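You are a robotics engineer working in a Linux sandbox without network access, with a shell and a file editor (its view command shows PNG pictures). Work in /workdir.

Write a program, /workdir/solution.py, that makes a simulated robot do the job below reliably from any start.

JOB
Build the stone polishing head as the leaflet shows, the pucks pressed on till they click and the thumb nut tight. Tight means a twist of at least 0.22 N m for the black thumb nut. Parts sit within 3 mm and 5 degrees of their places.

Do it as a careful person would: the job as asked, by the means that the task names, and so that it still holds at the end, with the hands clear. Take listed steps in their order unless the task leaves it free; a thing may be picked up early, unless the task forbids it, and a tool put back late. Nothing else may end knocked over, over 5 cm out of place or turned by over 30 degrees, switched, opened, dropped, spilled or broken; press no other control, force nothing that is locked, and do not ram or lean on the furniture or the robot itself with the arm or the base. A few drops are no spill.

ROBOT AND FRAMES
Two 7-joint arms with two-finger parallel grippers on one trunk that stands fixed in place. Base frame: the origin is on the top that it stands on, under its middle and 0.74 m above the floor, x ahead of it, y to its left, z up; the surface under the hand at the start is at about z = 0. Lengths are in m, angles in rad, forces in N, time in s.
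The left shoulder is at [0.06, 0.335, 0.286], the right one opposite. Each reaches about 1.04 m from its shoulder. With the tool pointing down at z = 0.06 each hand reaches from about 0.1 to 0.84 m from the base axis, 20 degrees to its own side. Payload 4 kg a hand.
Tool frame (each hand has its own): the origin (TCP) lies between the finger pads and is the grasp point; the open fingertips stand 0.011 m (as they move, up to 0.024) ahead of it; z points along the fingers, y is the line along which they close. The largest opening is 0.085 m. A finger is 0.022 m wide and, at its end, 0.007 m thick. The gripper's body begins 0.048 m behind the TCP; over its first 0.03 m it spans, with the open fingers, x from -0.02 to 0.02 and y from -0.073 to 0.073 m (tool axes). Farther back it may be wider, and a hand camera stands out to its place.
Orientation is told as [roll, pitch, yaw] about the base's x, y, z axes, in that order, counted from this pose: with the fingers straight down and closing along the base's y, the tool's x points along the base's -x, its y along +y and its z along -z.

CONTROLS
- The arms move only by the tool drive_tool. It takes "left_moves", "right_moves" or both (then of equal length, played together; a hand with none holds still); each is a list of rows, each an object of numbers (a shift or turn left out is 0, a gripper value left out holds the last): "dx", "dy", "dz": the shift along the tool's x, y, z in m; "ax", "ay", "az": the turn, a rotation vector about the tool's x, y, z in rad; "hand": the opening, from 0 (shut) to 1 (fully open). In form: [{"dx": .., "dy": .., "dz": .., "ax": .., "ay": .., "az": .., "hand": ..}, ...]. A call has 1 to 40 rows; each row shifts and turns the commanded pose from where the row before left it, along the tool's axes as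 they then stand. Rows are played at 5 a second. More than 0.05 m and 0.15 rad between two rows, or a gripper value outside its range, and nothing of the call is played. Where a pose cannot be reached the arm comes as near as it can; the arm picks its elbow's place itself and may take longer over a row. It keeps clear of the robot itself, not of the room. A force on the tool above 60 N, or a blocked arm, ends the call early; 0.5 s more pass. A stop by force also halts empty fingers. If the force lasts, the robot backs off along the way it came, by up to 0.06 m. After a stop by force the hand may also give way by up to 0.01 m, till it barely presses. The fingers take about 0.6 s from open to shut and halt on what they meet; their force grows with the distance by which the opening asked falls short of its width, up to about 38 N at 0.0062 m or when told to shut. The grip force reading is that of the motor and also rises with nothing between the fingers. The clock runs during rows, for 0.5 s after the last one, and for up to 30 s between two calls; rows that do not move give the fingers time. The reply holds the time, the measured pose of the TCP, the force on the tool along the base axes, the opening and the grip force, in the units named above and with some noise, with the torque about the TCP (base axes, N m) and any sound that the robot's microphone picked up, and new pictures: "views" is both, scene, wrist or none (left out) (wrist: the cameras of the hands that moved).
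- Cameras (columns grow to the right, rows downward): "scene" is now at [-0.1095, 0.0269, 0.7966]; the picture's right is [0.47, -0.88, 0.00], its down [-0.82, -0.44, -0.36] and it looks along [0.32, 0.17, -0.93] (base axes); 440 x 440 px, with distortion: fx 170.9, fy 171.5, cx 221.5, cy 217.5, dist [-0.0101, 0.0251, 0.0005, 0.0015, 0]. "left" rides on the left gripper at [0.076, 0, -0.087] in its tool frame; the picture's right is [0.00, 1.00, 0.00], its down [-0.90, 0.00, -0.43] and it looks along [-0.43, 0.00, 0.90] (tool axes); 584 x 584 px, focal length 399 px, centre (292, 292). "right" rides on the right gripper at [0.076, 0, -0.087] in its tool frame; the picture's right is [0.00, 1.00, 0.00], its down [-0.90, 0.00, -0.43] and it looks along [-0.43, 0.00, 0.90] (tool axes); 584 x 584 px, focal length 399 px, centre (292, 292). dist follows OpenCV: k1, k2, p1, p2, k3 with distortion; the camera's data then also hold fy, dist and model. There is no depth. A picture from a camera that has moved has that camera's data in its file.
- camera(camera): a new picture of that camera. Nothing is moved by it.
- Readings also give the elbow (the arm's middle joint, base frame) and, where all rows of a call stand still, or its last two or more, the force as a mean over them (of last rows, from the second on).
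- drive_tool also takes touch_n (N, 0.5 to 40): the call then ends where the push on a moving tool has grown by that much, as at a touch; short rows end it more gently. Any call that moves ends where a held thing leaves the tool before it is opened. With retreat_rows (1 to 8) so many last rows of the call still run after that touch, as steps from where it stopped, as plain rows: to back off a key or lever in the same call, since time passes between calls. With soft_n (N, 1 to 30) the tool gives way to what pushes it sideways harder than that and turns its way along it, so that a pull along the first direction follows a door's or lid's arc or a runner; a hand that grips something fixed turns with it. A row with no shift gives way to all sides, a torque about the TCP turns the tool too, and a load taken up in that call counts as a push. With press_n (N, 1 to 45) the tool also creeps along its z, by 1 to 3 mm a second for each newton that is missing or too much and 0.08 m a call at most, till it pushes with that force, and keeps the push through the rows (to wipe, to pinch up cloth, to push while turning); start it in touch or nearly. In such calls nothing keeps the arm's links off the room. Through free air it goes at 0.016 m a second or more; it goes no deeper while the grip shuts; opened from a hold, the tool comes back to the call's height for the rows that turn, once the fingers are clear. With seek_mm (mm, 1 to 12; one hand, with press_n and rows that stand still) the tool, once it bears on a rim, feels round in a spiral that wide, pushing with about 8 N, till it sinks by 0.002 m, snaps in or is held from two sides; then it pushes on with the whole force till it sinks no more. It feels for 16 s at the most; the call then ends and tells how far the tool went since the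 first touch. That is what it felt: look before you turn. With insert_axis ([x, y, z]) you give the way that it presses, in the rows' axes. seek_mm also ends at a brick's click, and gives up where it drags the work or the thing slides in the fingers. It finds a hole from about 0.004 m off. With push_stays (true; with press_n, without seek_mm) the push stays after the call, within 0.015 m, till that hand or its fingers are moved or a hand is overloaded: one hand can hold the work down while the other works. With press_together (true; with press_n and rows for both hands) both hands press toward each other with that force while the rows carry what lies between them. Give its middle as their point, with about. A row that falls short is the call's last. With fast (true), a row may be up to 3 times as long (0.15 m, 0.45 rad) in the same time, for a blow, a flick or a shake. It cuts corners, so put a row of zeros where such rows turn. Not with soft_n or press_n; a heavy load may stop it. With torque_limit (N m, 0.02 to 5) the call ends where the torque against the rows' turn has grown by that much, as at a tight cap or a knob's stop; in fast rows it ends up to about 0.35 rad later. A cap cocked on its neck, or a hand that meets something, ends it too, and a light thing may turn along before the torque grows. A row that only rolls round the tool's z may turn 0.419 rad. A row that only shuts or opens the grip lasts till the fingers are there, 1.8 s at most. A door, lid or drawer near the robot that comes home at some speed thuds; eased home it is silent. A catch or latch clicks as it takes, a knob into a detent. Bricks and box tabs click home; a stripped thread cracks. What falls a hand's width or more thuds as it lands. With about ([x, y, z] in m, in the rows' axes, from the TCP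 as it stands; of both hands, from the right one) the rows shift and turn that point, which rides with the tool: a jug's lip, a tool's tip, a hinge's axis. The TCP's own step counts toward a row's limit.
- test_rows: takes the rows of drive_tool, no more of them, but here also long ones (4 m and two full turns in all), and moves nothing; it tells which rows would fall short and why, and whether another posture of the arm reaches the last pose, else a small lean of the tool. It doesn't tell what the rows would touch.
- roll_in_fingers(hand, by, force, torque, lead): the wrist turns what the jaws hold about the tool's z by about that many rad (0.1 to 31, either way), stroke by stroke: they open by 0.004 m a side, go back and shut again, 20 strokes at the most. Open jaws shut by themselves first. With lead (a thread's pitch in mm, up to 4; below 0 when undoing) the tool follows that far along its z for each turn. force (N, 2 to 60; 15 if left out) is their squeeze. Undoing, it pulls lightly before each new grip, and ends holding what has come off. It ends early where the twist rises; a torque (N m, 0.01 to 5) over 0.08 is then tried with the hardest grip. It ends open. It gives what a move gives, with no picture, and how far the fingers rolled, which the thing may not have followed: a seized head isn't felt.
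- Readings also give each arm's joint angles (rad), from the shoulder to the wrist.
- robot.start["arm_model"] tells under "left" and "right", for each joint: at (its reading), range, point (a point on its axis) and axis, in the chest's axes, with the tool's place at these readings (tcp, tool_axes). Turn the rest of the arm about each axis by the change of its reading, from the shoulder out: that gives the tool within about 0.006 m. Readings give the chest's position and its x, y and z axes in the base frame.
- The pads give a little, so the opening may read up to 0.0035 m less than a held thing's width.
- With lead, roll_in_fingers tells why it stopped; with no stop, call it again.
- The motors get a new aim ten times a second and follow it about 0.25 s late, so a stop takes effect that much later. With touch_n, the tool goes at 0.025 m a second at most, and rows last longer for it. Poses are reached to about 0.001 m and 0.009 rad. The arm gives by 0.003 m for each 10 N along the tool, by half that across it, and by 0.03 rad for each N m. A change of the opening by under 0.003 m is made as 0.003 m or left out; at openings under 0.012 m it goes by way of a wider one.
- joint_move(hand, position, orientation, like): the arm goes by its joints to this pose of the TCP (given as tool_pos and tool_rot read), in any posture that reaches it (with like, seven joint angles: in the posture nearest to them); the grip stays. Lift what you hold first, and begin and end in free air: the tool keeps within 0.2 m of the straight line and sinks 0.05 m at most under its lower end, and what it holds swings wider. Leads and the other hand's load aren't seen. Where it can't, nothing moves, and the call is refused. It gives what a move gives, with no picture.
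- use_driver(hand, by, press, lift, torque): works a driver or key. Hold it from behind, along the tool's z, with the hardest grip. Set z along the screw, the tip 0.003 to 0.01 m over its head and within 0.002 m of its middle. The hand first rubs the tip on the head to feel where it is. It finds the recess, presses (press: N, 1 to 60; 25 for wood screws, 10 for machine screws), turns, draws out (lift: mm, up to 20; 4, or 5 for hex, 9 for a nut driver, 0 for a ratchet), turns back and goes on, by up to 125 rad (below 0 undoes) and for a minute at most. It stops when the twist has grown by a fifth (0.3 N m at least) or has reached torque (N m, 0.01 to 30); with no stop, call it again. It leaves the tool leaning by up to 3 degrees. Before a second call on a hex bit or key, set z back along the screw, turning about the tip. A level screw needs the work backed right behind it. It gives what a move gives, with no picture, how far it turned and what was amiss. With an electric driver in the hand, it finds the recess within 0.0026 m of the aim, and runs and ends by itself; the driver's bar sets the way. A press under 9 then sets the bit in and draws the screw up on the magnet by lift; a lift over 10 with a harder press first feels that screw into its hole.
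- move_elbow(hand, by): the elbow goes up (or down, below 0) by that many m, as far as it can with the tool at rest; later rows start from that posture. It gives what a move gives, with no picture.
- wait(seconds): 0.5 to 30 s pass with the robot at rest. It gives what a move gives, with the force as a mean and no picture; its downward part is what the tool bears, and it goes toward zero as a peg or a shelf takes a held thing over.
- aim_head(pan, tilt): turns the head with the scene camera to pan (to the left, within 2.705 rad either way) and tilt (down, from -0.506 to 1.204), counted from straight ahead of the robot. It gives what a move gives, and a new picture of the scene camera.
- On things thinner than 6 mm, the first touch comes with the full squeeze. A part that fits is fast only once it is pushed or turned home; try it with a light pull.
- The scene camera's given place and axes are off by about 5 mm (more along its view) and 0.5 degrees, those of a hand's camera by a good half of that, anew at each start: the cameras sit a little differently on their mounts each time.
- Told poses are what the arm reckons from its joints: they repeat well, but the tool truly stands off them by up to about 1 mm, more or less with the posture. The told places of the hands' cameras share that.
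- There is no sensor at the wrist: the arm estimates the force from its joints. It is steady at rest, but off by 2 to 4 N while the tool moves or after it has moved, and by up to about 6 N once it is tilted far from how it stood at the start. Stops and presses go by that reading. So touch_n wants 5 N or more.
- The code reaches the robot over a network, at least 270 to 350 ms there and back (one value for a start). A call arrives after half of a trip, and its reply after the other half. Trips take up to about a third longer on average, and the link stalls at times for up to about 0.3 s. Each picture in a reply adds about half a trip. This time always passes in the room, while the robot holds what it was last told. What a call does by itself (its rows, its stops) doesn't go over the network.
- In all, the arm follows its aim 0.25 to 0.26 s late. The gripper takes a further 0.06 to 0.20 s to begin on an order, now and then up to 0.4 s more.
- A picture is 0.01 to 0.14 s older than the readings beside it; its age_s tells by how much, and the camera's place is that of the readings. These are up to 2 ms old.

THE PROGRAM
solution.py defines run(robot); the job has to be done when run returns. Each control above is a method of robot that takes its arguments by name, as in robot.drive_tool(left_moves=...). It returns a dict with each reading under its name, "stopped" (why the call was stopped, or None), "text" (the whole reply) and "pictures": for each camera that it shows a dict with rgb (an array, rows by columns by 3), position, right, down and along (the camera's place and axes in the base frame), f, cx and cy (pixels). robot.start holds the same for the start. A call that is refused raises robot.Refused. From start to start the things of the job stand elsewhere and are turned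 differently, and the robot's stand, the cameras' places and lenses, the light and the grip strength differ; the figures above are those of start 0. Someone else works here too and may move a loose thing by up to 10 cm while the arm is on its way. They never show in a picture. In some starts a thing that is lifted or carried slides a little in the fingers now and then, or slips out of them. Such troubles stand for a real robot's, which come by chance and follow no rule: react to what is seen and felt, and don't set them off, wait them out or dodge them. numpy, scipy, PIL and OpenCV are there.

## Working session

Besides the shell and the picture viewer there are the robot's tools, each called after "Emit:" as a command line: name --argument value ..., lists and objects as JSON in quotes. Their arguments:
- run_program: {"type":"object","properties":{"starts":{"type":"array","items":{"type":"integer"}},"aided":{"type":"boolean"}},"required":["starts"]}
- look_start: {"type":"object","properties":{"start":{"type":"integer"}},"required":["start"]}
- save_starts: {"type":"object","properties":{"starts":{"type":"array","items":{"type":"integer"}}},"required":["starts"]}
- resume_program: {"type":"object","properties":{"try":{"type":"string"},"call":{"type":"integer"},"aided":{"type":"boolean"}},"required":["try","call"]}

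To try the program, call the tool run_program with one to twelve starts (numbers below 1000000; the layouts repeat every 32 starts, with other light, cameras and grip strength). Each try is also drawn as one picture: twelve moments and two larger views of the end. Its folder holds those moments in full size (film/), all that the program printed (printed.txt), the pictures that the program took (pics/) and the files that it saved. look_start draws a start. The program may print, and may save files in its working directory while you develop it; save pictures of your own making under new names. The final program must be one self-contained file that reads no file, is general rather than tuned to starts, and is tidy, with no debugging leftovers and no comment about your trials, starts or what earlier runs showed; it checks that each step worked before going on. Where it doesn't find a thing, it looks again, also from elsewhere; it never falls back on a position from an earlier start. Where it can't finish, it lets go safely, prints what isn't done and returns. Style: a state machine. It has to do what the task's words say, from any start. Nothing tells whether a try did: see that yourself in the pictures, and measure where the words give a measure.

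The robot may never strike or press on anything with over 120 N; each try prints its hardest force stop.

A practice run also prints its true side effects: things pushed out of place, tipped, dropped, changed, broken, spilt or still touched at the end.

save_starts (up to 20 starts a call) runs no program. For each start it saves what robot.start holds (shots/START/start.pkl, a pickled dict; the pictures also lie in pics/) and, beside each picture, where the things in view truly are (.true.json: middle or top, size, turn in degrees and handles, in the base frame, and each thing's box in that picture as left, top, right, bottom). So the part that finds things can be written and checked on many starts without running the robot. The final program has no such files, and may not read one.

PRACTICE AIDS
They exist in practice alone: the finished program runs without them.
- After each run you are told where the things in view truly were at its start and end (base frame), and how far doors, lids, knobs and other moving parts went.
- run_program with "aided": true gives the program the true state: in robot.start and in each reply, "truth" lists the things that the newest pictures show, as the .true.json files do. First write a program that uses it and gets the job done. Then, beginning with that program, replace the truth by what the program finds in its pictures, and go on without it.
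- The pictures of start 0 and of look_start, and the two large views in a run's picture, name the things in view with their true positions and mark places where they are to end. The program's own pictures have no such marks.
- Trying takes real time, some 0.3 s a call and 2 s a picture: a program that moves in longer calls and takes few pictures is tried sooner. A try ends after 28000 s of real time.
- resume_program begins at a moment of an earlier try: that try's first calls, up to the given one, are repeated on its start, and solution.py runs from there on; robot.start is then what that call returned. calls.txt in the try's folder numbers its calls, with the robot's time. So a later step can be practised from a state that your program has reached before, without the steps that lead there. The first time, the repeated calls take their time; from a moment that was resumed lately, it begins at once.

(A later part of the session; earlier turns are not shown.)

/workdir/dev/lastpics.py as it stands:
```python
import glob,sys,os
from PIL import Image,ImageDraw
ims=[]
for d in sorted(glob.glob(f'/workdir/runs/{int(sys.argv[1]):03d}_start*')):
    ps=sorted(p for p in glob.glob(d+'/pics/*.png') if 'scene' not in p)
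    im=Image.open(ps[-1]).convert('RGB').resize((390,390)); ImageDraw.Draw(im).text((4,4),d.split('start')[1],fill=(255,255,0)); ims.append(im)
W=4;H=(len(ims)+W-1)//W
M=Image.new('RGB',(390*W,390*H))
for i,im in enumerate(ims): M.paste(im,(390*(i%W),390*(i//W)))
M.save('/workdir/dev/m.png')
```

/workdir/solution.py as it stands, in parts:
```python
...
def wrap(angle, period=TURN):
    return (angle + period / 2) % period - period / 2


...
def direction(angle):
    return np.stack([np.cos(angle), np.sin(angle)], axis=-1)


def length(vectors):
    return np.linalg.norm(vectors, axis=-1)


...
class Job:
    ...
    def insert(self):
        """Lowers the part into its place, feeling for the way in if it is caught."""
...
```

View /workdir/dev/m.png

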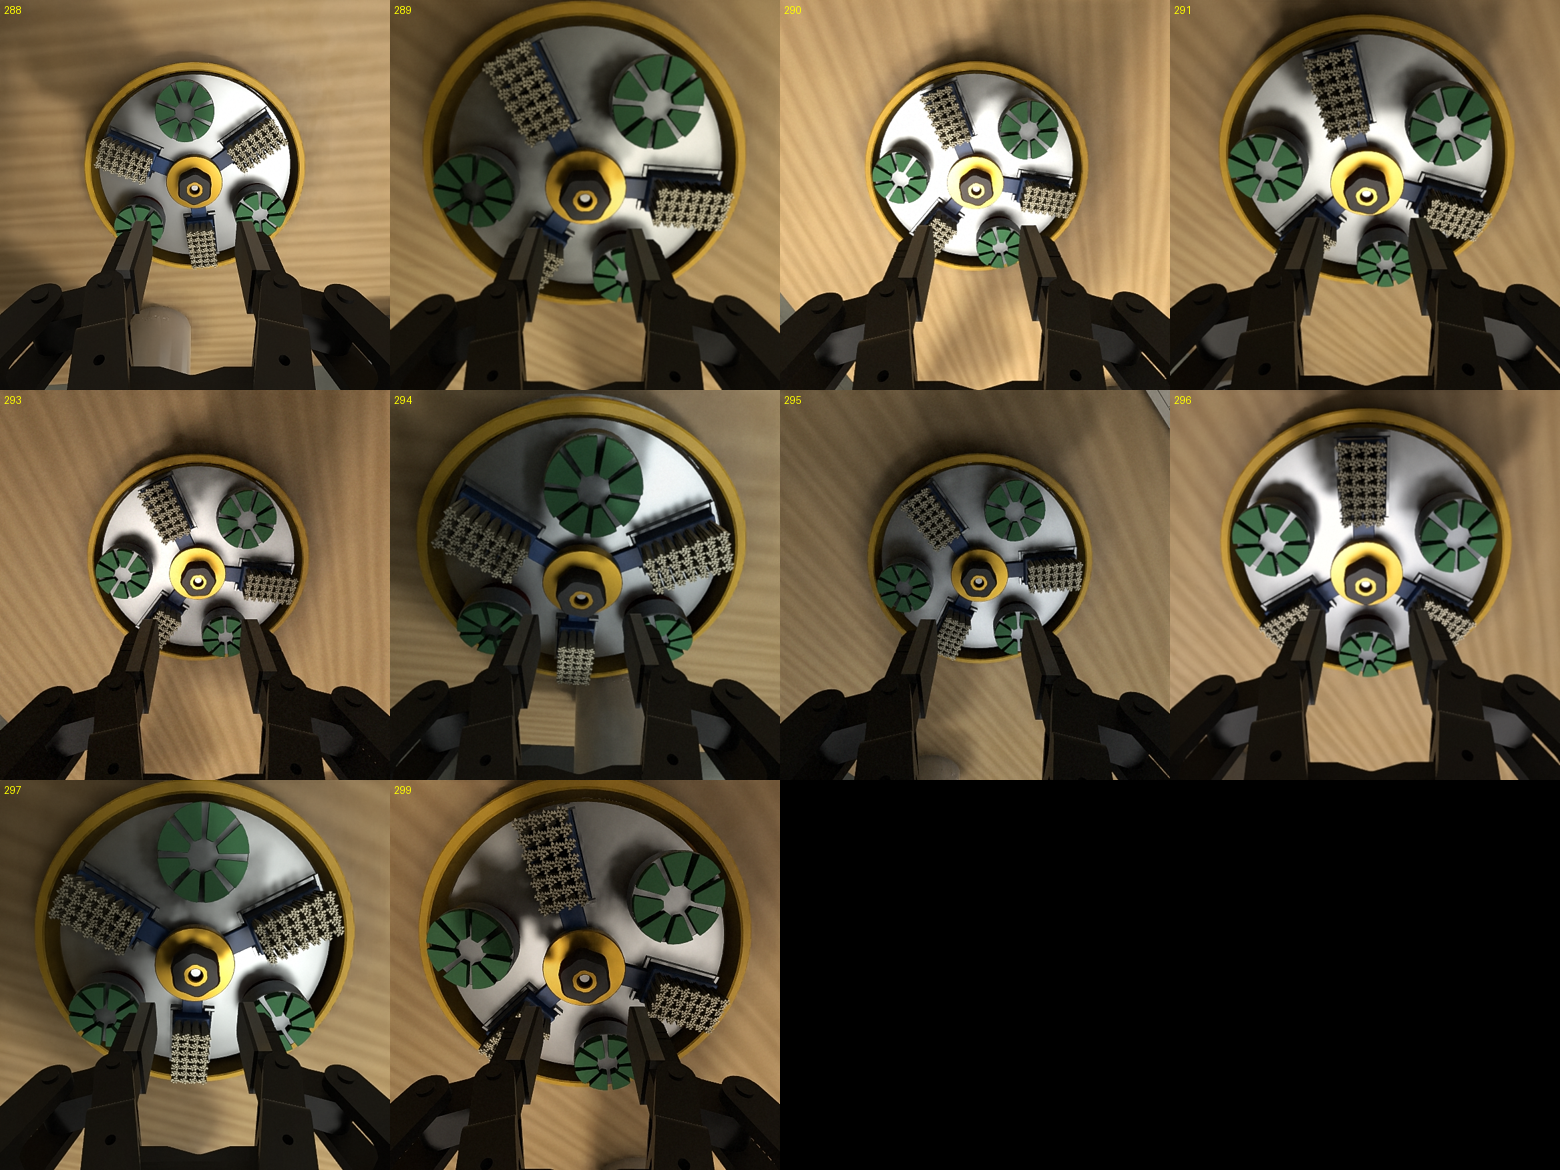

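Emit:
run_program --starts '[303,304,306,308,310,312,313,315,317,318]'

```text
start 303: the program ran to its end; ended at 1013 s after 451 calls; force stops 0; side effects: none; picture: runs/040_start303/film.png
truly, at the start (base frame, m): drive disc middle [0.31, 0.12, 0.022], turned -90.0 degrees; red cushion ring middle [0.382, -0.051, 0.005], turned 63.0 degrees; red cushion ring middle [0.29, -0.053, 0.005], turned -122.0 degrees; red cushion ring middle [0.124, -0.006, 0.005], turned 33.0 degrees; blue brush block middle [0.479, 0.072, 0.017], turned -96.0 degrees; blue brush block middle [0.195, -0.073, 0.017], turned -178.0 degrees; blue brush block middle [0.323, -0.146, 0.017], turned -46.0 degrees; brass clamp washer middle [0.059, -0.101, 0.005], turned -33.0 degrees; yellow splash ring middle [0.329, 0.396, 0.014], turned -137.0 degrees; green polishing puck middle [0.47, 0.191, 0.011], turned 172.0 degrees; green polishing puck middle [0.228, -0.25, 0.011], turned -94.0 degrees; green polishing puck middle [0.511, -0.213, 0.011], turned -74.0 degrees; black thumb nut middle [0.075, -0.202, 0.008], turned -55.0 degrees; polishing head leaflet middle [0.642, 0.075, 0.133], turned -95.0 degrees; blue lens middle [0.364, -0.525, 0.013], turned -90.0 degrees
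truly, at the end (base frame, m): drive disc middle [0.251, 0.127, 0.022], turned -90.0 degrees; red cushion ring middle [0.216, 0.066, 0.023], turned -111.0 degrees; red cushion ring middle [0.217, 0.187, 0.023], turned 23.0 degrees; blue brush block middle [0.279, 0.174, 0.035], turned 60.0 degrees; blue brush block middle [0.197, 0.127, 0.035], turned 180.0 degrees; blue brush block middle [0.278, 0.079, 0.035], turned -60.0 degrees; brass clamp washer middle [0.251, 0.126, 0.028], turned 17.0 degrees; yellow splash ring middle [0.251, 0.127, 0.021], turned -158.0 degrees; green polishing puck middle [0.321, 0.126, 0.039], turned -178.0 degrees; green polishing puck middle [0.217, 0.188, 0.039], turned -65.0 degrees; green polishing puck middle [0.216, 0.067, 0.039], turned -15.0 degrees; black thumb nut middle [0.251, 0.127, 0.041], turned -153.0 degrees
align: the drive disc is not where it was
The polishing head is built.

start 304: the program ran to its end; ended at 1009 s after 423 calls; force stops 0; side effects: none; picture: runs/040_start304/film.png
truly, at the start (base frame, m): drive disc middle [0.374, 0.309, 0.022], turned -176.0 degrees; red cushion ring middle [0.277, 0.139, 0.005], turned -118.0 degrees; red cushion ring middle [0.037, -0.125, 0.005], turned 111.0 degrees; red cushion ring middle [0.414, -0.115, 0.005], turned 75.0 degrees; blue brush block middle [0.101, 0.176, 0.017], turned -13.0 degrees; blue brush block middle [0.449, 0.127, 0.017], turned -66.0 degrees; blue brush block middle [0.215, -0.072, 0.017], turned -17.0 degrees; brass clamp washer middle [0.359, 0.001, 0.005], turned 143.0 degrees; yellow splash ring middle [0.254, 0.592, 0.014], turned 29.0 degrees; green polishing puck middle [0.484, 0.011, 0.011], turned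 92.0 degrees; green polishing puck middle [0.543, -0.095, 0.011], turned 151.0 degrees; green polishing puck middle [0.157, 0.297, 0.011], turned 143.0 degrees; black thumb nut middle [0.081, 0.062, 0.008], turned 146.0 degrees; polishing head leaflet middle [0.653, 0.319, 0.133], turned -101.0 degrees; blue lens middle [0.364, -0.325, 0.013], turned -90.0 degrees; white reflector middle [0.292, -0.325, 0.015], turned -90.0 degrees
truly, at the end (base frame, m): drive disc middle [0.375, 0.309, 0.022], turned -176.0 degrees; red cushion ring middle [0.313, 0.339, 0.023], turned 135.0 degrees; red cushion ring middle [0.379, 0.239, 0.023], turned 129.0 degrees; blue brush block middle [0.33, 0.279, 0.035], turned -147.0 degrees; blue brush block middle [0.423, 0.284, 0.035], turned -26.0 degrees; blue brush block middle [0.371, 0.363, 0.035], turned 94.0 degrees; brass clamp washer middle [0.375, 0.309, 0.028], turned 157.0 degrees; yellow splash ring middle [0.376, 0.309, 0.021], turned -37.0 degrees; green polishing puck middle [0.433, 0.348, 0.039], turned 136.0 degrees; green polishing puck middle [0.38, 0.239, 0.039], turned 175.0 degrees; green polishing puck middle [0.312, 0.34, 0.039], turned 167.0 degrees; black thumb nut middle [0.375, 0.309, 0.041], turned 105.0 degrees
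The polishing head is built.

start 306: the program ran to its end; ended at 1092 s after 478 calls; force stops 0; side effects: none; picture: runs/040_start306/film.png
truly, at the start (base frame, m): drive disc middle [0.332, 0.121, 0.022], turned 159.0 degrees; red cushion ring middle [0.414, -0.085, 0.005], turned 87.0 degrees; red cushion ring middle [0.222, -0.182, 0.005], turned -24.0 degrees; red cushion ring middle [0.071, -0.224, 0.005], turned -115.0 degrees; blue brush block middle [0.453, -0.165, 0.017], turned -142.0 degrees; blue brush block middle [0.332, -0.181, 0.017], turned -171.0 degrees; blue brush block middle [0.434, -0.277, 0.017], turned 6.0 degrees; brass clamp washer middle [0.279, -0.097, 0.005], turned 153.0 degrees; yellow splash ring middle [0.286, 0.439, 0.014], turned -125.0 degrees; green polishing puck middle [0.1, -0.033, 0.011], turned -165.0 degrees; green polishing puck middle [0.252, -0.256, 0.011], turned 170.0 degrees; green polishing puck middle [0.297, -0.334, 0.011], turned -91.0 degrees; black thumb nut middle [0.082, -0.14, 0.008], turned -32.0 degrees; polishing head leaflet middle [0.628, 0.066, 0.133], turned -84.0 degrees; blue lens middle [0.364, -0.525, 0.013], turned -90.0 degrees; white reflector middle [0.292, -0.525, 0.015], turned -90.0 degrees
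truly, at the end (base frame, m): drive disc middle [0.332, 0.122, 0.022], turned 159.0 degrees; red cushion ring middle [0.288, 0.176, 0.023], turned 123.0 degrees; blue brush block middle [0.366, 0.079, 0.035], turned -51.0 degrees; blue brush block middle [0.279, 0.113, 0.035], turned -172.0 degrees; blue brush block middle [0.353, 0.172, 0.035], turned 68.0 degrees; brass clamp washer middle [0.333, 0.122, 0.028], turned 113.0 degrees; yellow splash ring middle [0.333, 0.121, 0.021], turned 135.0 degrees; green polishing puck middle [0.307, 0.056, 0.039], turned 174.0 degrees; green polishing puck middle [0.401, 0.132, 0.039], turned -158.0 degrees; green polishing puck middle [0.289, 0.176, 0.039], turned 27.0 degrees; black thumb nut middle [0.332, 0.122, 0.041], turned -149.0 degrees
grasp: the cushion ring is not between the fingers
grasp: the thumb nut is not between the fingers
approach: the thumb nut is not where it was
The polishing head is built.

start 308: the program ran to its end; ended at 924 s after 404 calls; force stops 0; side effects: none; picture: runs/040_start308/film.png
truly, at the start (base frame, m): drive disc middle [0.334, 0.241, 0.022], turned -87.0 degrees; red cushion ring middle [0.188, -0.061, 0.005], turned 174.0 degrees; red cushion ring middle [0.194, -0.141, 0.005], turned -122.0 degrees; red cushion ring middle [0.13, 0.083, 0.005], turned -167.0 degrees; blue brush block middle [0.309, 0.049, 0.017], turned -130.0 degrees; blue brush block middle [0.419, -0.021, 0.017], turned 120.0 degrees; blue brush block middle [0.468, 0.077, 0.017], turned 160.0 degrees; brass clamp washer middle [0.387, -0.214, 0.005], turned 180.0 degrees; yellow splash ring middle [0.28, 0.531, 0.014], turned 144.0 degrees; green polishing puck middle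 [0.529, -0.106, 0.011], turned 42.0 degrees; green polishing puck middle [0.091, -0.192, 0.011], turned -164.0 degrees; green polishing puck middle [0.31, -0.27, 0.011], turned 3.0 degrees; black thumb nut middle [0.221, 0.05, 0.008], turned 124.0 degrees; polishing head leaflet middle [0.651, 0.177, 0.133], turned -82.0 degrees
truly, at the end (base frame, m): drive disc middle [0.333, 0.241, 0.022], turned -86.0 degrees; red cushion ring middle [0.294, 0.299, 0.023], turned 148.0 degrees; red cushion ring middle [0.302, 0.178, 0.023], turned 176.0 degrees; blue brush block middle [0.364, 0.196, 0.035], turned -57.0 degrees; blue brush block middle [0.358, 0.29, 0.035], turned 64.0 degrees; blue brush block middle [0.279, 0.237, 0.035], turned -176.0 degrees; brass clamp washer middle [0.333, 0.241, 0.028], turned -137.0 degrees; yellow splash ring middle [0.334, 0.241, 0.021], turned 108.0 degrees; green polishing puck middle [0.302, 0.178, 0.039], turned 46.0 degrees; green polishing puck middle [0.295, 0.299, 0.039], turned 168.0 degrees; green polishing puck middle [0.403, 0.245, 0.039], turned 56.0 degrees; black thumb nut middle [0.333, 0.241, 0.041], turned -159.0 degrees
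approach: the brush block lies otherwise than it seemed
The polishing head is built.

start 310: the program ran to its end; ended at 1043 s after 466 calls; force stops 0; side effects: none; picture: runs/040_start310/film.png
truly, at the start (base frame, m): drive disc middle [0.476, 0.03, 0.022], turned -179.0 degrees; red cushion ring middle [0.096, -0.002, 0.005], turned -26.0 degrees; red cushion ring middle [0.216, 0.194, 0.005], turned 157.0 degrees; red cushion ring middle [0.482, 0.258, 0.005], turned -116.0 degrees; blue brush block middle [0.176, -0.076, 0.017], turned -20.0 degrees; blue brush block middle [0.253, 0.278, 0.017], turned 126.0 degrees; blue brush block middle [0.118, 0.091, 0.017], turned 177.0 degrees; brass clamp washer middle [0.223, 0.077, 0.005], turned 90.0 degrees; yellow splash ring middle [0.723, 0.133, 0.014], turned 90.0 degrees; green polishing puck middle [0.314, 0.102, 0.011], turned 117.0 degrees; green polishing puck middle [0.279, -0.019, 0.011], turned 54.0 degrees; green polishing puck middle [0.236, -0.206, 0.011], turned -98.0 degrees; black thumb nut middle [0.089, -0.099, 0.008], turned 12.0 degrees; polishing head leaflet middle [0.591, -0.252, 0.133], turned 171.0 degrees
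truly, at the end (base frame, m): drive disc middle [0.476, 0.03, 0.022], turned -179.0 degrees; red cushion ring middle [0.416, 0.065, 0.023], turned 6.0 degrees; blue brush block middle [0.524, 0.003, 0.035], turned -29.0 degrees; blue brush block middle [0.475, 0.085, 0.035], turned 91.0 degrees; blue brush block middle [0.429, 0.002, 0.035], turned -149.0 degrees; brass clamp washer middle [0.477, 0.031, 0.028], turned 90.0 degrees; yellow splash ring middle [0.476, 0.03, 0.021], turned 92.0 degrees; green polishing puck middle [0.536, 0.066, 0.039], turned 97.0 degrees; green polishing puck middle [0.415, 0.064, 0.039], turned 59.0 degrees; green polishing puck middle [0.477, -0.04, 0.039], turned -67.0 degrees; black thumb nut middle [0.476, 0.03, 0.041], turned 22.0 degrees
grasp: the cushion ring is not between the fingers
carry: stopped in row 6 (right hand): the held thing left the tool; the commanded pose is now the measured one
The polishing head is built.

start 312: the program ran to its end; ended at 1049 s after 461 calls; force stops 0; side effects: none; picture: runs/040_start312/film.png
truly, at the start (base frame, m): drive disc middle [0.323, 0.448, 0.022], turned -93.0 degrees; red cushion ring middle [0.217, 0.166, 0.005], turned 151.0 degrees; red cushion ring middle [0.152, 0.27, 0.005], turned 100.0 degrees; red cushion ring middle [0.33, -0.077, 0.005], turned -125.0 degrees; blue brush block middle [0.375, 0.259, 0.017], turned -105.0 degrees; blue brush block middle [0.46, -0.006, 0.017], turned 52.0 degrees; blue brush block middle [0.081, 0.177, 0.017], turned 163.0 degrees; brass clamp washer middle [0.297, 0.218, 0.005], turned -16.0 degrees; yellow splash ring middle [0.273, 0.741, 0.014], turned -36.0 degrees; green polishing puck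 middle [0.465, 0.231, 0.011], turned 162.0 degrees; green polishing puck middle [0.259, 0.012, 0.011], turned 12.0 degrees; green polishing puck middle [0.339, 0.105, 0.011], turned 94.0 degrees; black thumb nut middle [0.442, 0.083, 0.008], turned 11.0 degrees; polishing head leaflet middle [0.641, 0.315, 0.133], turned -81.0 degrees; blue lens middle [0.364, -0.225, 0.013], turned -90.0 degrees; white reflector middle [0.292, -0.225, 0.015], turned -90.0 degrees
truly, at the end (base frame, m): drive disc middle [0.323, 0.447, 0.022], turned -93.0 degrees; red cushion ring middle [0.285, 0.389, 0.023], turned -92.0 degrees; red cushion ring middle [0.392, 0.444, 0.023], turned -68.0 degrees; blue brush block middle [0.347, 0.399, 0.035], turned -63.0 degrees; blue brush block middle [0.352, 0.494, 0.035], turned 57.0 degrees; blue brush block middle [0.269, 0.45, 0.035], turned 177.0 degrees; brass clamp washer middle [0.323, 0.448, 0.028], turned 11.0 degrees; yellow splash ring middle [0.322, 0.448, 0.021], turned -28.0 degrees; green polishing puck middle [0.285, 0.389, 0.039], turned -171.0 degrees; green polishing puck middle [0.393, 0.444, 0.039], turned 89.0 degrees; green polishing puck middle [0.291, 0.51, 0.039], turned 171.0 degrees; black thumb nut middle [0.323, 0.447, 0.041], turned 63.0 degrees
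The polishing head is built.

start 313: the program ran to its end; ended at 1027 s after 435 calls; force stops 0; side effects: none; picture: runs/040_start313/film.png
truly, at the start (base frame, m): drive disc middle [0.302, 0.434, 0.022], turned -93.0 degrees; red cushion ring middle [0.416, 0.162, 0.005], turned -127.0 degrees; red cushion ring middle [0.227, 0.186, 0.005], turned 56.0 degrees; red cushion ring middle [0.154, 0.126, 0.005], turned 78.0 degrees; blue brush block middle [0.464, 0.254, 0.017], turned -43.0 degrees; blue brush block middle [0.546, 0.096, 0.017], turned -105.0 degrees; blue brush block middle [0.429, 0.021, 0.017], turned -17.0 degrees; brass clamp washer middle [0.104, -0.034, 0.005], turned 164.0 degrees; yellow splash ring middle [0.359, 0.736, 0.014], turned -126.0 degrees; green polishing puck middle [0.32, 0.178, 0.011], turned 140.0 degrees; green polishing puck middle [0.25, -0.006, 0.011], turned 38.0 degrees; green polishing puck middle [0.326, 0.089, 0.011], turned 173.0 degrees; black thumb nut middle [0.188, 0.258, 0.008], turned -78.0 degrees; polishing head leaflet middle [0.641, 0.412, 0.133], turned -90.0 degrees; blue lens middle [0.364, -0.225, 0.013], turned -90.0 degrees; white reflector middle [0.292, -0.225, 0.015], turned -90.0 degrees
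truly, at the end (base frame, m): drive disc middle [0.302, 0.435, 0.022], turned -93.0 degrees; red cushion ring middle [0.372, 0.432, 0.023], turned -99.0 degrees; red cushion ring middle [0.265, 0.376, 0.023], turned 93.0 degrees; blue brush block middle [0.327, 0.385, 0.035], turned -63.0 degrees; blue brush block middle [0.248, 0.437, 0.035], turned 177.0 degrees; blue brush block middle [0.332, 0.481, 0.035], turned 57.0 degrees; brass clamp washer middle [0.302, 0.434, 0.028], turned -129.0 degrees; yellow splash ring middle [0.302, 0.434, 0.021], turned -109.0 degrees; green polishing puck middle [0.264, 0.376, 0.039], turned -174.0 degrees; green polishing puck middle [0.372, 0.431, 0.039], turned 115.0 degrees; green polishing puck middle [0.27, 0.497, 0.039], turned -111.0 degrees; black thumb nut middle [0.302, 0.435, 0.041], turned -6.0 degrees
approach: the brush block is not where it was
The polishing head is built.

start 315: the program ran to its end; ended at 995 s after 453 calls; force stops 0; side effects: none; picture: runs/040_start315/film.png
truly, at the start (base frame, m): drive disc middle [0.183, 0.15, 0.022], turned -95.0 degrees; red cushion ring middle [0.259, -0.051, 0.005], turned 135.0 degrees; red cushion ring middle [0.471, -0.095, 0.005], turned -5.0 degrees; red cushion ring middle [0.366, -0.085, 0.005], turned -15.0 degrees; blue brush block middle [0.464, -0.216, 0.017], turned -28.0 degrees; blue brush block middle [0.453, -0.309, 0.017], turned 43.0 degrees; blue brush block middle [0.488, -0.022, 0.017], turned -4.0 degrees; brass clamp washer middle [0.245, -0.178, 0.005], turned 137.0 degrees; yellow splash ring middle [0.398, 0.413, 0.014], turned 78.0 degrees; green polishing puck middle [0.372, 0.035, 0.011], turned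 -144.0 degrees; green polishing puck middle [0.091, -0.059, 0.011], turned -29.0 degrees; green polishing puck middle [0.213, -0.293, 0.011], turned 109.0 degrees; black thumb nut middle [0.347, -0.194, 0.008], turned 70.0 degrees; polishing head leaflet middle [0.658, 0.09, 0.133], turned -85.0 degrees; blue lens middle [0.364, -0.525, 0.013], turned -90.0 degrees; white reflector middle [0.292, -0.525, 0.015], turned -90.0 degrees
truly, at the end (base frame, m): drive disc middle [0.184, 0.15, 0.022], turned -95.0 degrees; red cushion ring middle [0.154, 0.214, 0.023], turned 110.0 degrees; red cushion ring middle [0.253, 0.144, 0.023], turned 49.0 degrees; red cushion ring middle [0.144, 0.093, 0.023], turned 0.0 degrees; blue brush block middle [0.206, 0.1, 0.035], turned -65.0 degrees; blue brush block middle [0.13, 0.155, 0.035], turned 174.0 degrees; blue brush block middle [0.215, 0.194, 0.035], turned 55.0 degrees; brass clamp washer middle [0.185, 0.15, 0.028], turned 143.0 degrees; yellow splash ring middle [0.184, 0.15, 0.021], turned 72.0 degrees; green polishing puck middle [0.253, 0.144, 0.039], turned -160.0 degrees; green polishing puck middle [0.144, 0.093, 0.039], turned 46.0 degrees; green polishing puck middle [0.154, 0.214, 0.039], turned 94.0 degrees; black thumb nut middle [0.184, 0.15, 0.041], turned 79.0 degrees
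approach: the puck is not where it was
The polishing head is built.

start 317: the program ran to its end; ended at 1047 s after 445 calls; force stops 0; side effects: none; picture: runs/040_start317/film.png
truly, at the start (base frame, m): drive disc middle [0.347, 0.117, 0.022], turned -16.0 degrees; red cushion ring middle [0.318, -0.17, 0.005], turned 19.0 degrees; red cushion ring middle [0.452, -0.122, 0.005], turned 7.0 degrees; red cushion ring middle [0.102, 0.167, 0.005], turned -134.0 degrees; blue brush block middle [0.581, -0.179, 0.017], turned -113.0 degrees; blue brush block middle [0.356, -0.293, 0.017], turned 176.0 degrees; blue brush block middle [0.185, -0.205, 0.017], turned 152.0 degrees; brass clamp washer middle [0.448, -0.376, 0.005], turned -81.0 degrees; yellow splash ring middle [0.268, 0.41, 0.014], turned 16.0 degrees; green polishing puck middle [0.148, -0.056, 0.011], turned 7.0 degrees; green polishing puck middle [0.24, -0.1, 0.011], turned -112.0 degrees; green polishing puck middle [0.054, -0.125, 0.011], turned 180.0 degrees; black thumb nut middle [0.324, -0.068, 0.008], turned 18.0 degrees; polishing head leaflet middle [0.618, 0.196, 0.133], turned -85.0 degrees
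truly, at the end (base frame, m): drive disc middle [0.345, 0.114, 0.022], turned -17.0 degrees; red cushion ring middle [0.277, 0.098, 0.023], turned 88.0 degrees; red cushion ring middle [0.394, 0.063, 0.023], turned 21.0 degrees; red cushion ring middle [0.365, 0.181, 0.023], turned -110.0 degrees; blue brush block middle [0.398, 0.127, 0.035], turned 12.0 degrees; blue brush block middle [0.33, 0.062, 0.035], turned -107.0 degrees; blue brush block middle [0.307, 0.154, 0.035], turned 133.0 degrees; brass clamp washer middle [0.345, 0.115, 0.028], turned -29.0 degrees; yellow splash ring middle [0.345, 0.115, 0.021], turned 80.0 degrees; green polishing puck middle [0.393, 0.063, 0.039], turned -11.0 degrees; green polishing puck middle [0.277, 0.098, 0.039], turned -98.0 degrees; green polishing puck middle [0.365, 0.181, 0.039], turned -177.0 degrees; black thumb nut middle [0.345, 0.114, 0.041], turned 30.0 degrees
carry: stopped in row 2 (right hand): the held thing left the tool; the commanded pose is now the measured one
The polishing head is built.

start 318: the program ran to its end; ended at 1042 s after 477 calls; force stops 0; side effects: none; picture: runs/040_start318/film.png
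truly, at the start (base frame, m): drive disc middle [0.242, 0.266, 0.022], turned -86.0 degrees; red cushion ring middle [0.354, -0.029, 0.005], turned -153.0 degrees; red cushion ring middle [0.272, -0.127, 0.005], turned -7.0 degrees; red cushion ring middle [0.077, -0.079, 0.005], turned -160.0 degrees; blue brush block middle [0.144, 0.021, 0.017], turned 23.0 degrees; blue brush block middle [0.271, -0.007, 0.017], turned -121.0 degrees; blue brush block middle [0.175, -0.152, 0.017], turned -21.0 degrees; brass clamp washer middle [0.253, 0.084, 0.005], turned -112.0 degrees; yellow splash ring middle [0.168, 0.543, 0.014], turned 97.0 degrees; green polishing puck middle [0.415, 0.216, 0.011], turned 134.0 degrees; green polishing puck middle [0.4, -0.226, 0.011], turned 86.0 degrees; green polishing puck middle [0.499, -0.069, 0.011], turned -150.0 degrees; black thumb nut middle [0.342, 0.102, 0.008], turned 125.0 degrees; polishing head leaflet middle [0.568, 0.262, 0.133], turned -91.0 degrees
truly, at the end (base frame, m): drive disc middle [0.242, 0.267, 0.022], turned -86.0 degrees; red cushion ring middle [0.21, 0.204, 0.023], turned -139.0 degrees; red cushion ring middle [0.202, 0.324, 0.023], turned -76.0 degrees; blue brush block middle [0.265, 0.316, 0.035], turned 64.0 degrees; blue brush block middle [0.272, 0.221, 0.035], turned -56.0 degrees; blue brush block middle [0.187, 0.263, 0.035], turned -176.0 degrees; brass clamp washer middle [0.242, 0.268, 0.028], turned -118.0 degrees; yellow splash ring middle [0.242, 0.266, 0.021], turned 60.0 degrees; green polishing puck middle [0.312, 0.272, 0.039], turned 137.0 degrees; green polishing puck middle [0.203, 0.325, 0.039], turned 70.0 degrees; green polishing puck middle [0.211, 0.204, 0.039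], turned -106.0 degrees; black thumb nut middle [0.242, 0.267, 0.041], turned 168.0 degrees
The polishing head is built.
```

```bash
cd /workdir; python3 dev/lastpics.py 40; md5sum solution.py runs/038_start236/solution.py runs/040_start318/solution.py; awk 'length>120' solution.py | wc -l; grep -nE "open\(|pickle|truth|print\(|import " solution.py; echo; for p in "left the tool" "not between the fingers" "met something" "did not go in" "drive disc is not"; do echo "$p: $(grep -l "$p" runs/03[89]_*/printed.txt runs/040_*/printed.txt | sed 's/.*start\([0-9]*\).*/\1/' | tr '\n' ' ')"; done
cd dev; python3 - <<'EOF'
import sys,numpy as np
sys.path.insert(0,'/workdir'); import solution as S
T={
288:((301,250,-90),[(371,250),(266,189),(266,310)],[(247,250,-180),(329,297,61),(328,203,-59)],(301,250),(301,250),(301,250)),
289:((295,565,-91),[(365,564),(259,504),(261,626)],[(321,517,-61),(323,612,59),(240,565,179)],(295,565),(295,565),(295,565)),
290:((485,103,94),[(525,46),(516,167),(415,98)],[(540,108,5),(462,55,-116),(454,149,124)],(486,104),(485,103),(485,103)),
291:((322,149,-85),[(392,155),(293,85),(282,206)],[(353,104,-55),(268,144,-175),(345,199,65)],(323,149),(322,149),(322,149)),
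293:((511,49,94),[(441,45),(542,112),(550,-9)],[(480,95,124),(566,52,4),(487,1,-116)],(512,50),(511,49),(511,49)),
294:((232,386,-89),[(196,446),(197,325),(302,387)],[(178,385,-179),(258,433,61),(260,339,-59)],(232,385),(232,386),(232,386)),
295:((341,583,179),[(339,513),(402,617),(281,620)],[(293,557,-151),(388,554,-31),(342,638,89)],(341,582),(341,583),(341,583)),
296:((352,214,-84),[(311,271),(422,221),(323,150)],[(374,264,66),(298,208,-175),(384,170,-55)],(353,214),(353,214),(352,214)),
297:((429,227,-120),[(368,193),(489,192),(429,297)],[(428,173,-90),(477,254,30),(382,255,150)],(428,228),(428,228),(429,227)),
299:((242,584,-93),[(210,646),(312,580),(204,525)],[(267,535,-63),(273,630,57),(188,587,177)],(242,584),(242,584),(242,584)),
303:((251,127,-90),[(321,126),(217,188),(216,67)],[(279,174,60),(197,127,180),(278,79,-60)],(251,126),(251,127),(251,127)),
304:((375,309,-176),[(433,348),(380,239),(312,340)],[(330,279,-147),(423,284,-26),(371,363,94)],(375,309),(376,309),(375,309)),
306:((332,122,159),[(307,56),(401,132),(289,176)],[(366,79,-51),(279,113,-172),(353,172,68)],(333,122),(333,121),(332,122)),
308:((333,241,-86),[(302,178),(295,299),(403,245)],[(364,196,-57),(358,290,64),(279,237,-176)],(333,241),(334,241),(333,241)),
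310:((476,30,-179),[(536,66),(415,64),(477,-40)],[(524,3,-29),(475,85,91),(429,2,-149)],(477,31),(476,30),(476,30)),
312:((323,447,-93),[(285,389),(393,444),(291,510)],[(347,399,-63),(352,494,57),(269,450,177)],(323,448),(322,448),(323,447)),
313:((302,435,-93),[(264,376),(372,431),(270,497)],[(327,385,-63),(248,437,177),(332,481,57)],(302,434),(302,434),(302,435)),
315:((184,150,-95),[(253,144),(144,93),(154,214)],[(206,100,-65),(130,155,174),(215,194,55)],(185,150),(184,150),(184,150)),
317:((345,114,-17),[(393,63),(277,98),(365,181)],[(398,127,12),(330,62,-107),(307,154,133)],(345,115),(345,115),(345,114)),
318:((242,267,-86),[(312,272),(203,325),(211,204)],[(265,316,64),(272,221,-56),(187,263,-176)],(242,268),(242,266),(242,267)),
}
W=[]
for n,(d,P,B,w,nu,sp) in T.items():
    c=np.array(d[:2]); a=np.radians(d[2]+90)
    pegs=c+70*S.direction(a+np.arange(3)*S.TURN/3); pa=a+(np.arange(3)+.5)*S.TURN/3; pk=c+54.5*S.direction(pa)
    e=[S.length(pegs-p).min() for p in P]+[S.length(pk-b[:2]).min() for b in B]+[S.length(c-x) for x in(w,nu,sp)]
    W.append((max(e),max(abs(np.degrees(S.wrap(pa-np.radians(b[2])))).min() for b in B)))
print('worst mm, deg',np.max(W,axis=0).round(1))
EOF
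```

```text
8a46233a20b76e1ae8fc02edc8c32f51  solution.py
8a46233a20b76e1ae8fc02edc8c32f51  runs/038_start236/solution.py
8a46233a20b76e1ae8fc02edc8c32f51  runs/040_start318/solution.py
0
13:import contextlib
14:import itertools
15:from collections import namedtuple
16:from dataclasses import dataclass
18:import cv2
19:import numpy as np
20:from scipy import ndimage
21:from scipy.spatial import ConvexHull
22:from scipy.spatial.transform import Rotation
2074:        print('Not done:', ', '.join(step.kind.name for step in self.todo) or 'taking the hand clear')
2083:        print('The polishing head is built.')
2093:            print(f'{state.__name__}: {setback}')

left the tool: 237 245 247 266 295 310 317 
not between the fingers: 289 306 310 
met something: 237 
did not go in: 266 294 
drive disc is not: 245 252 273 303 
worst mm, deg [1.7 1. ]
```

View /workdir/dev/m.png

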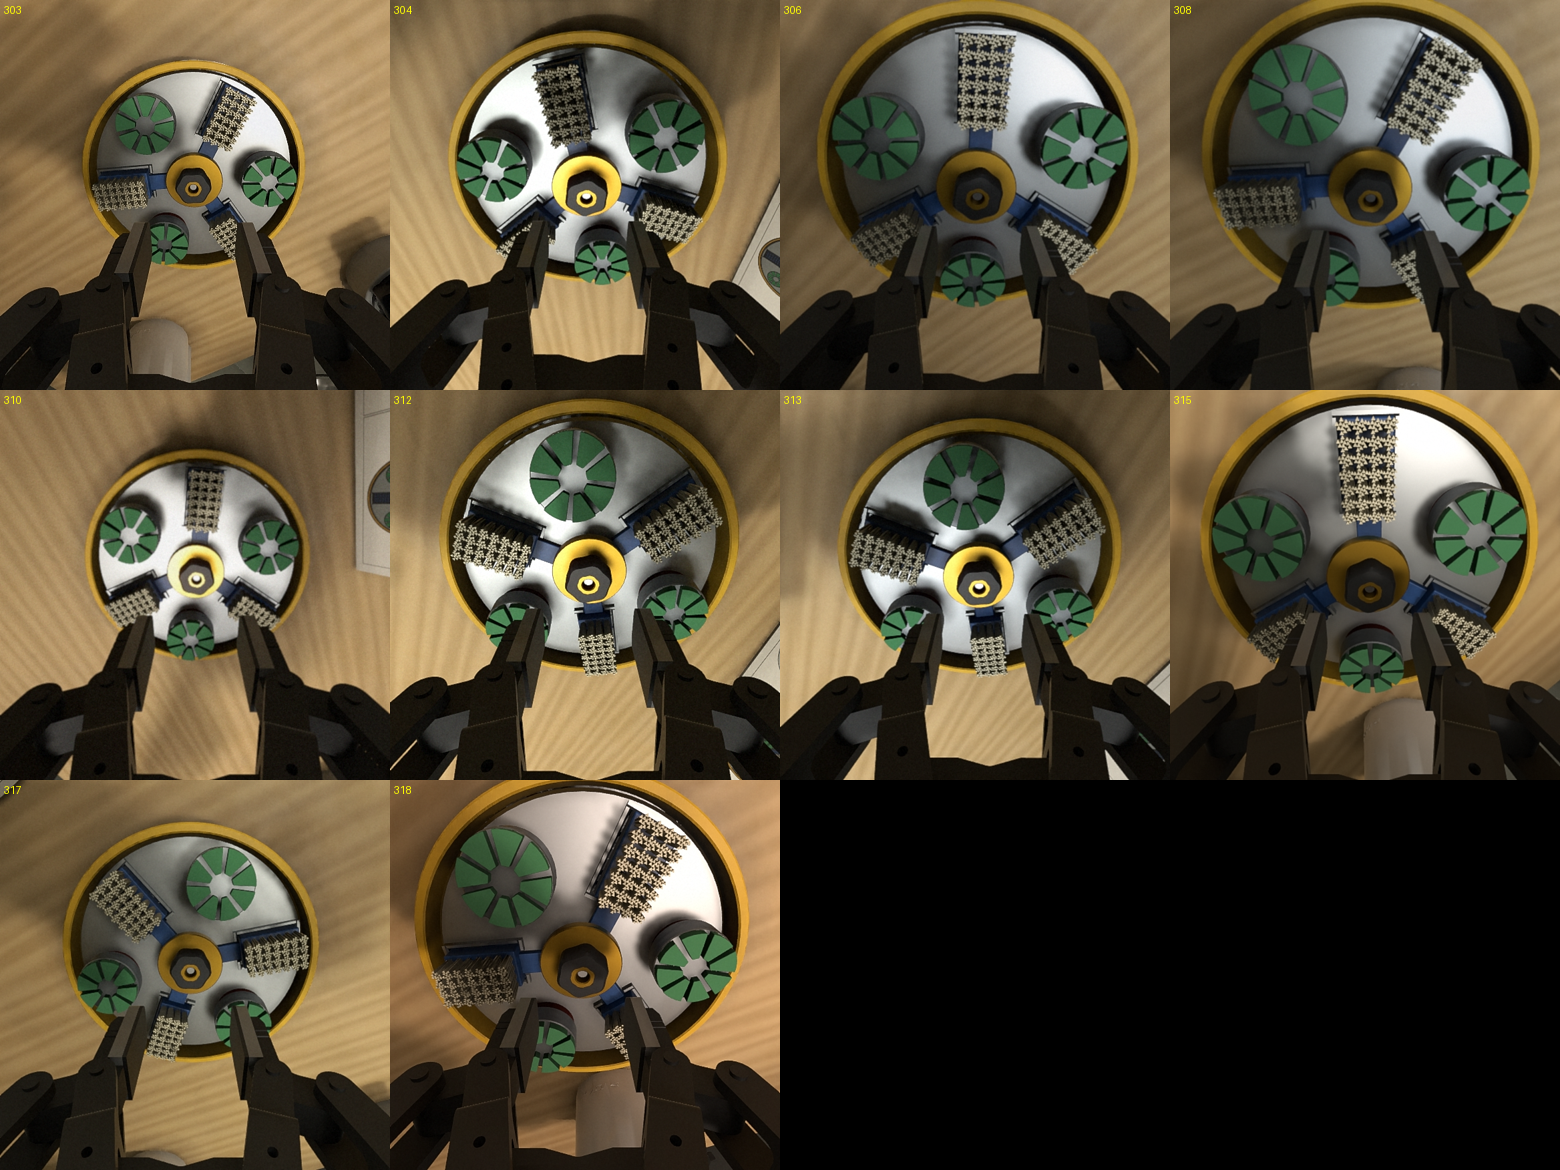

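```bash
cd /workdir && md5sum solution.py && wc -l solution.py && python3 -m py_compile solution.py && echo compiles && grep -nE "open\(|pickle|truth|imwrite|\.save\(" solution.py | head
```

```text
8a46233a20b76e1ae8fc02edc8c32f51  solution.py
2094 solution.py
compiles
```

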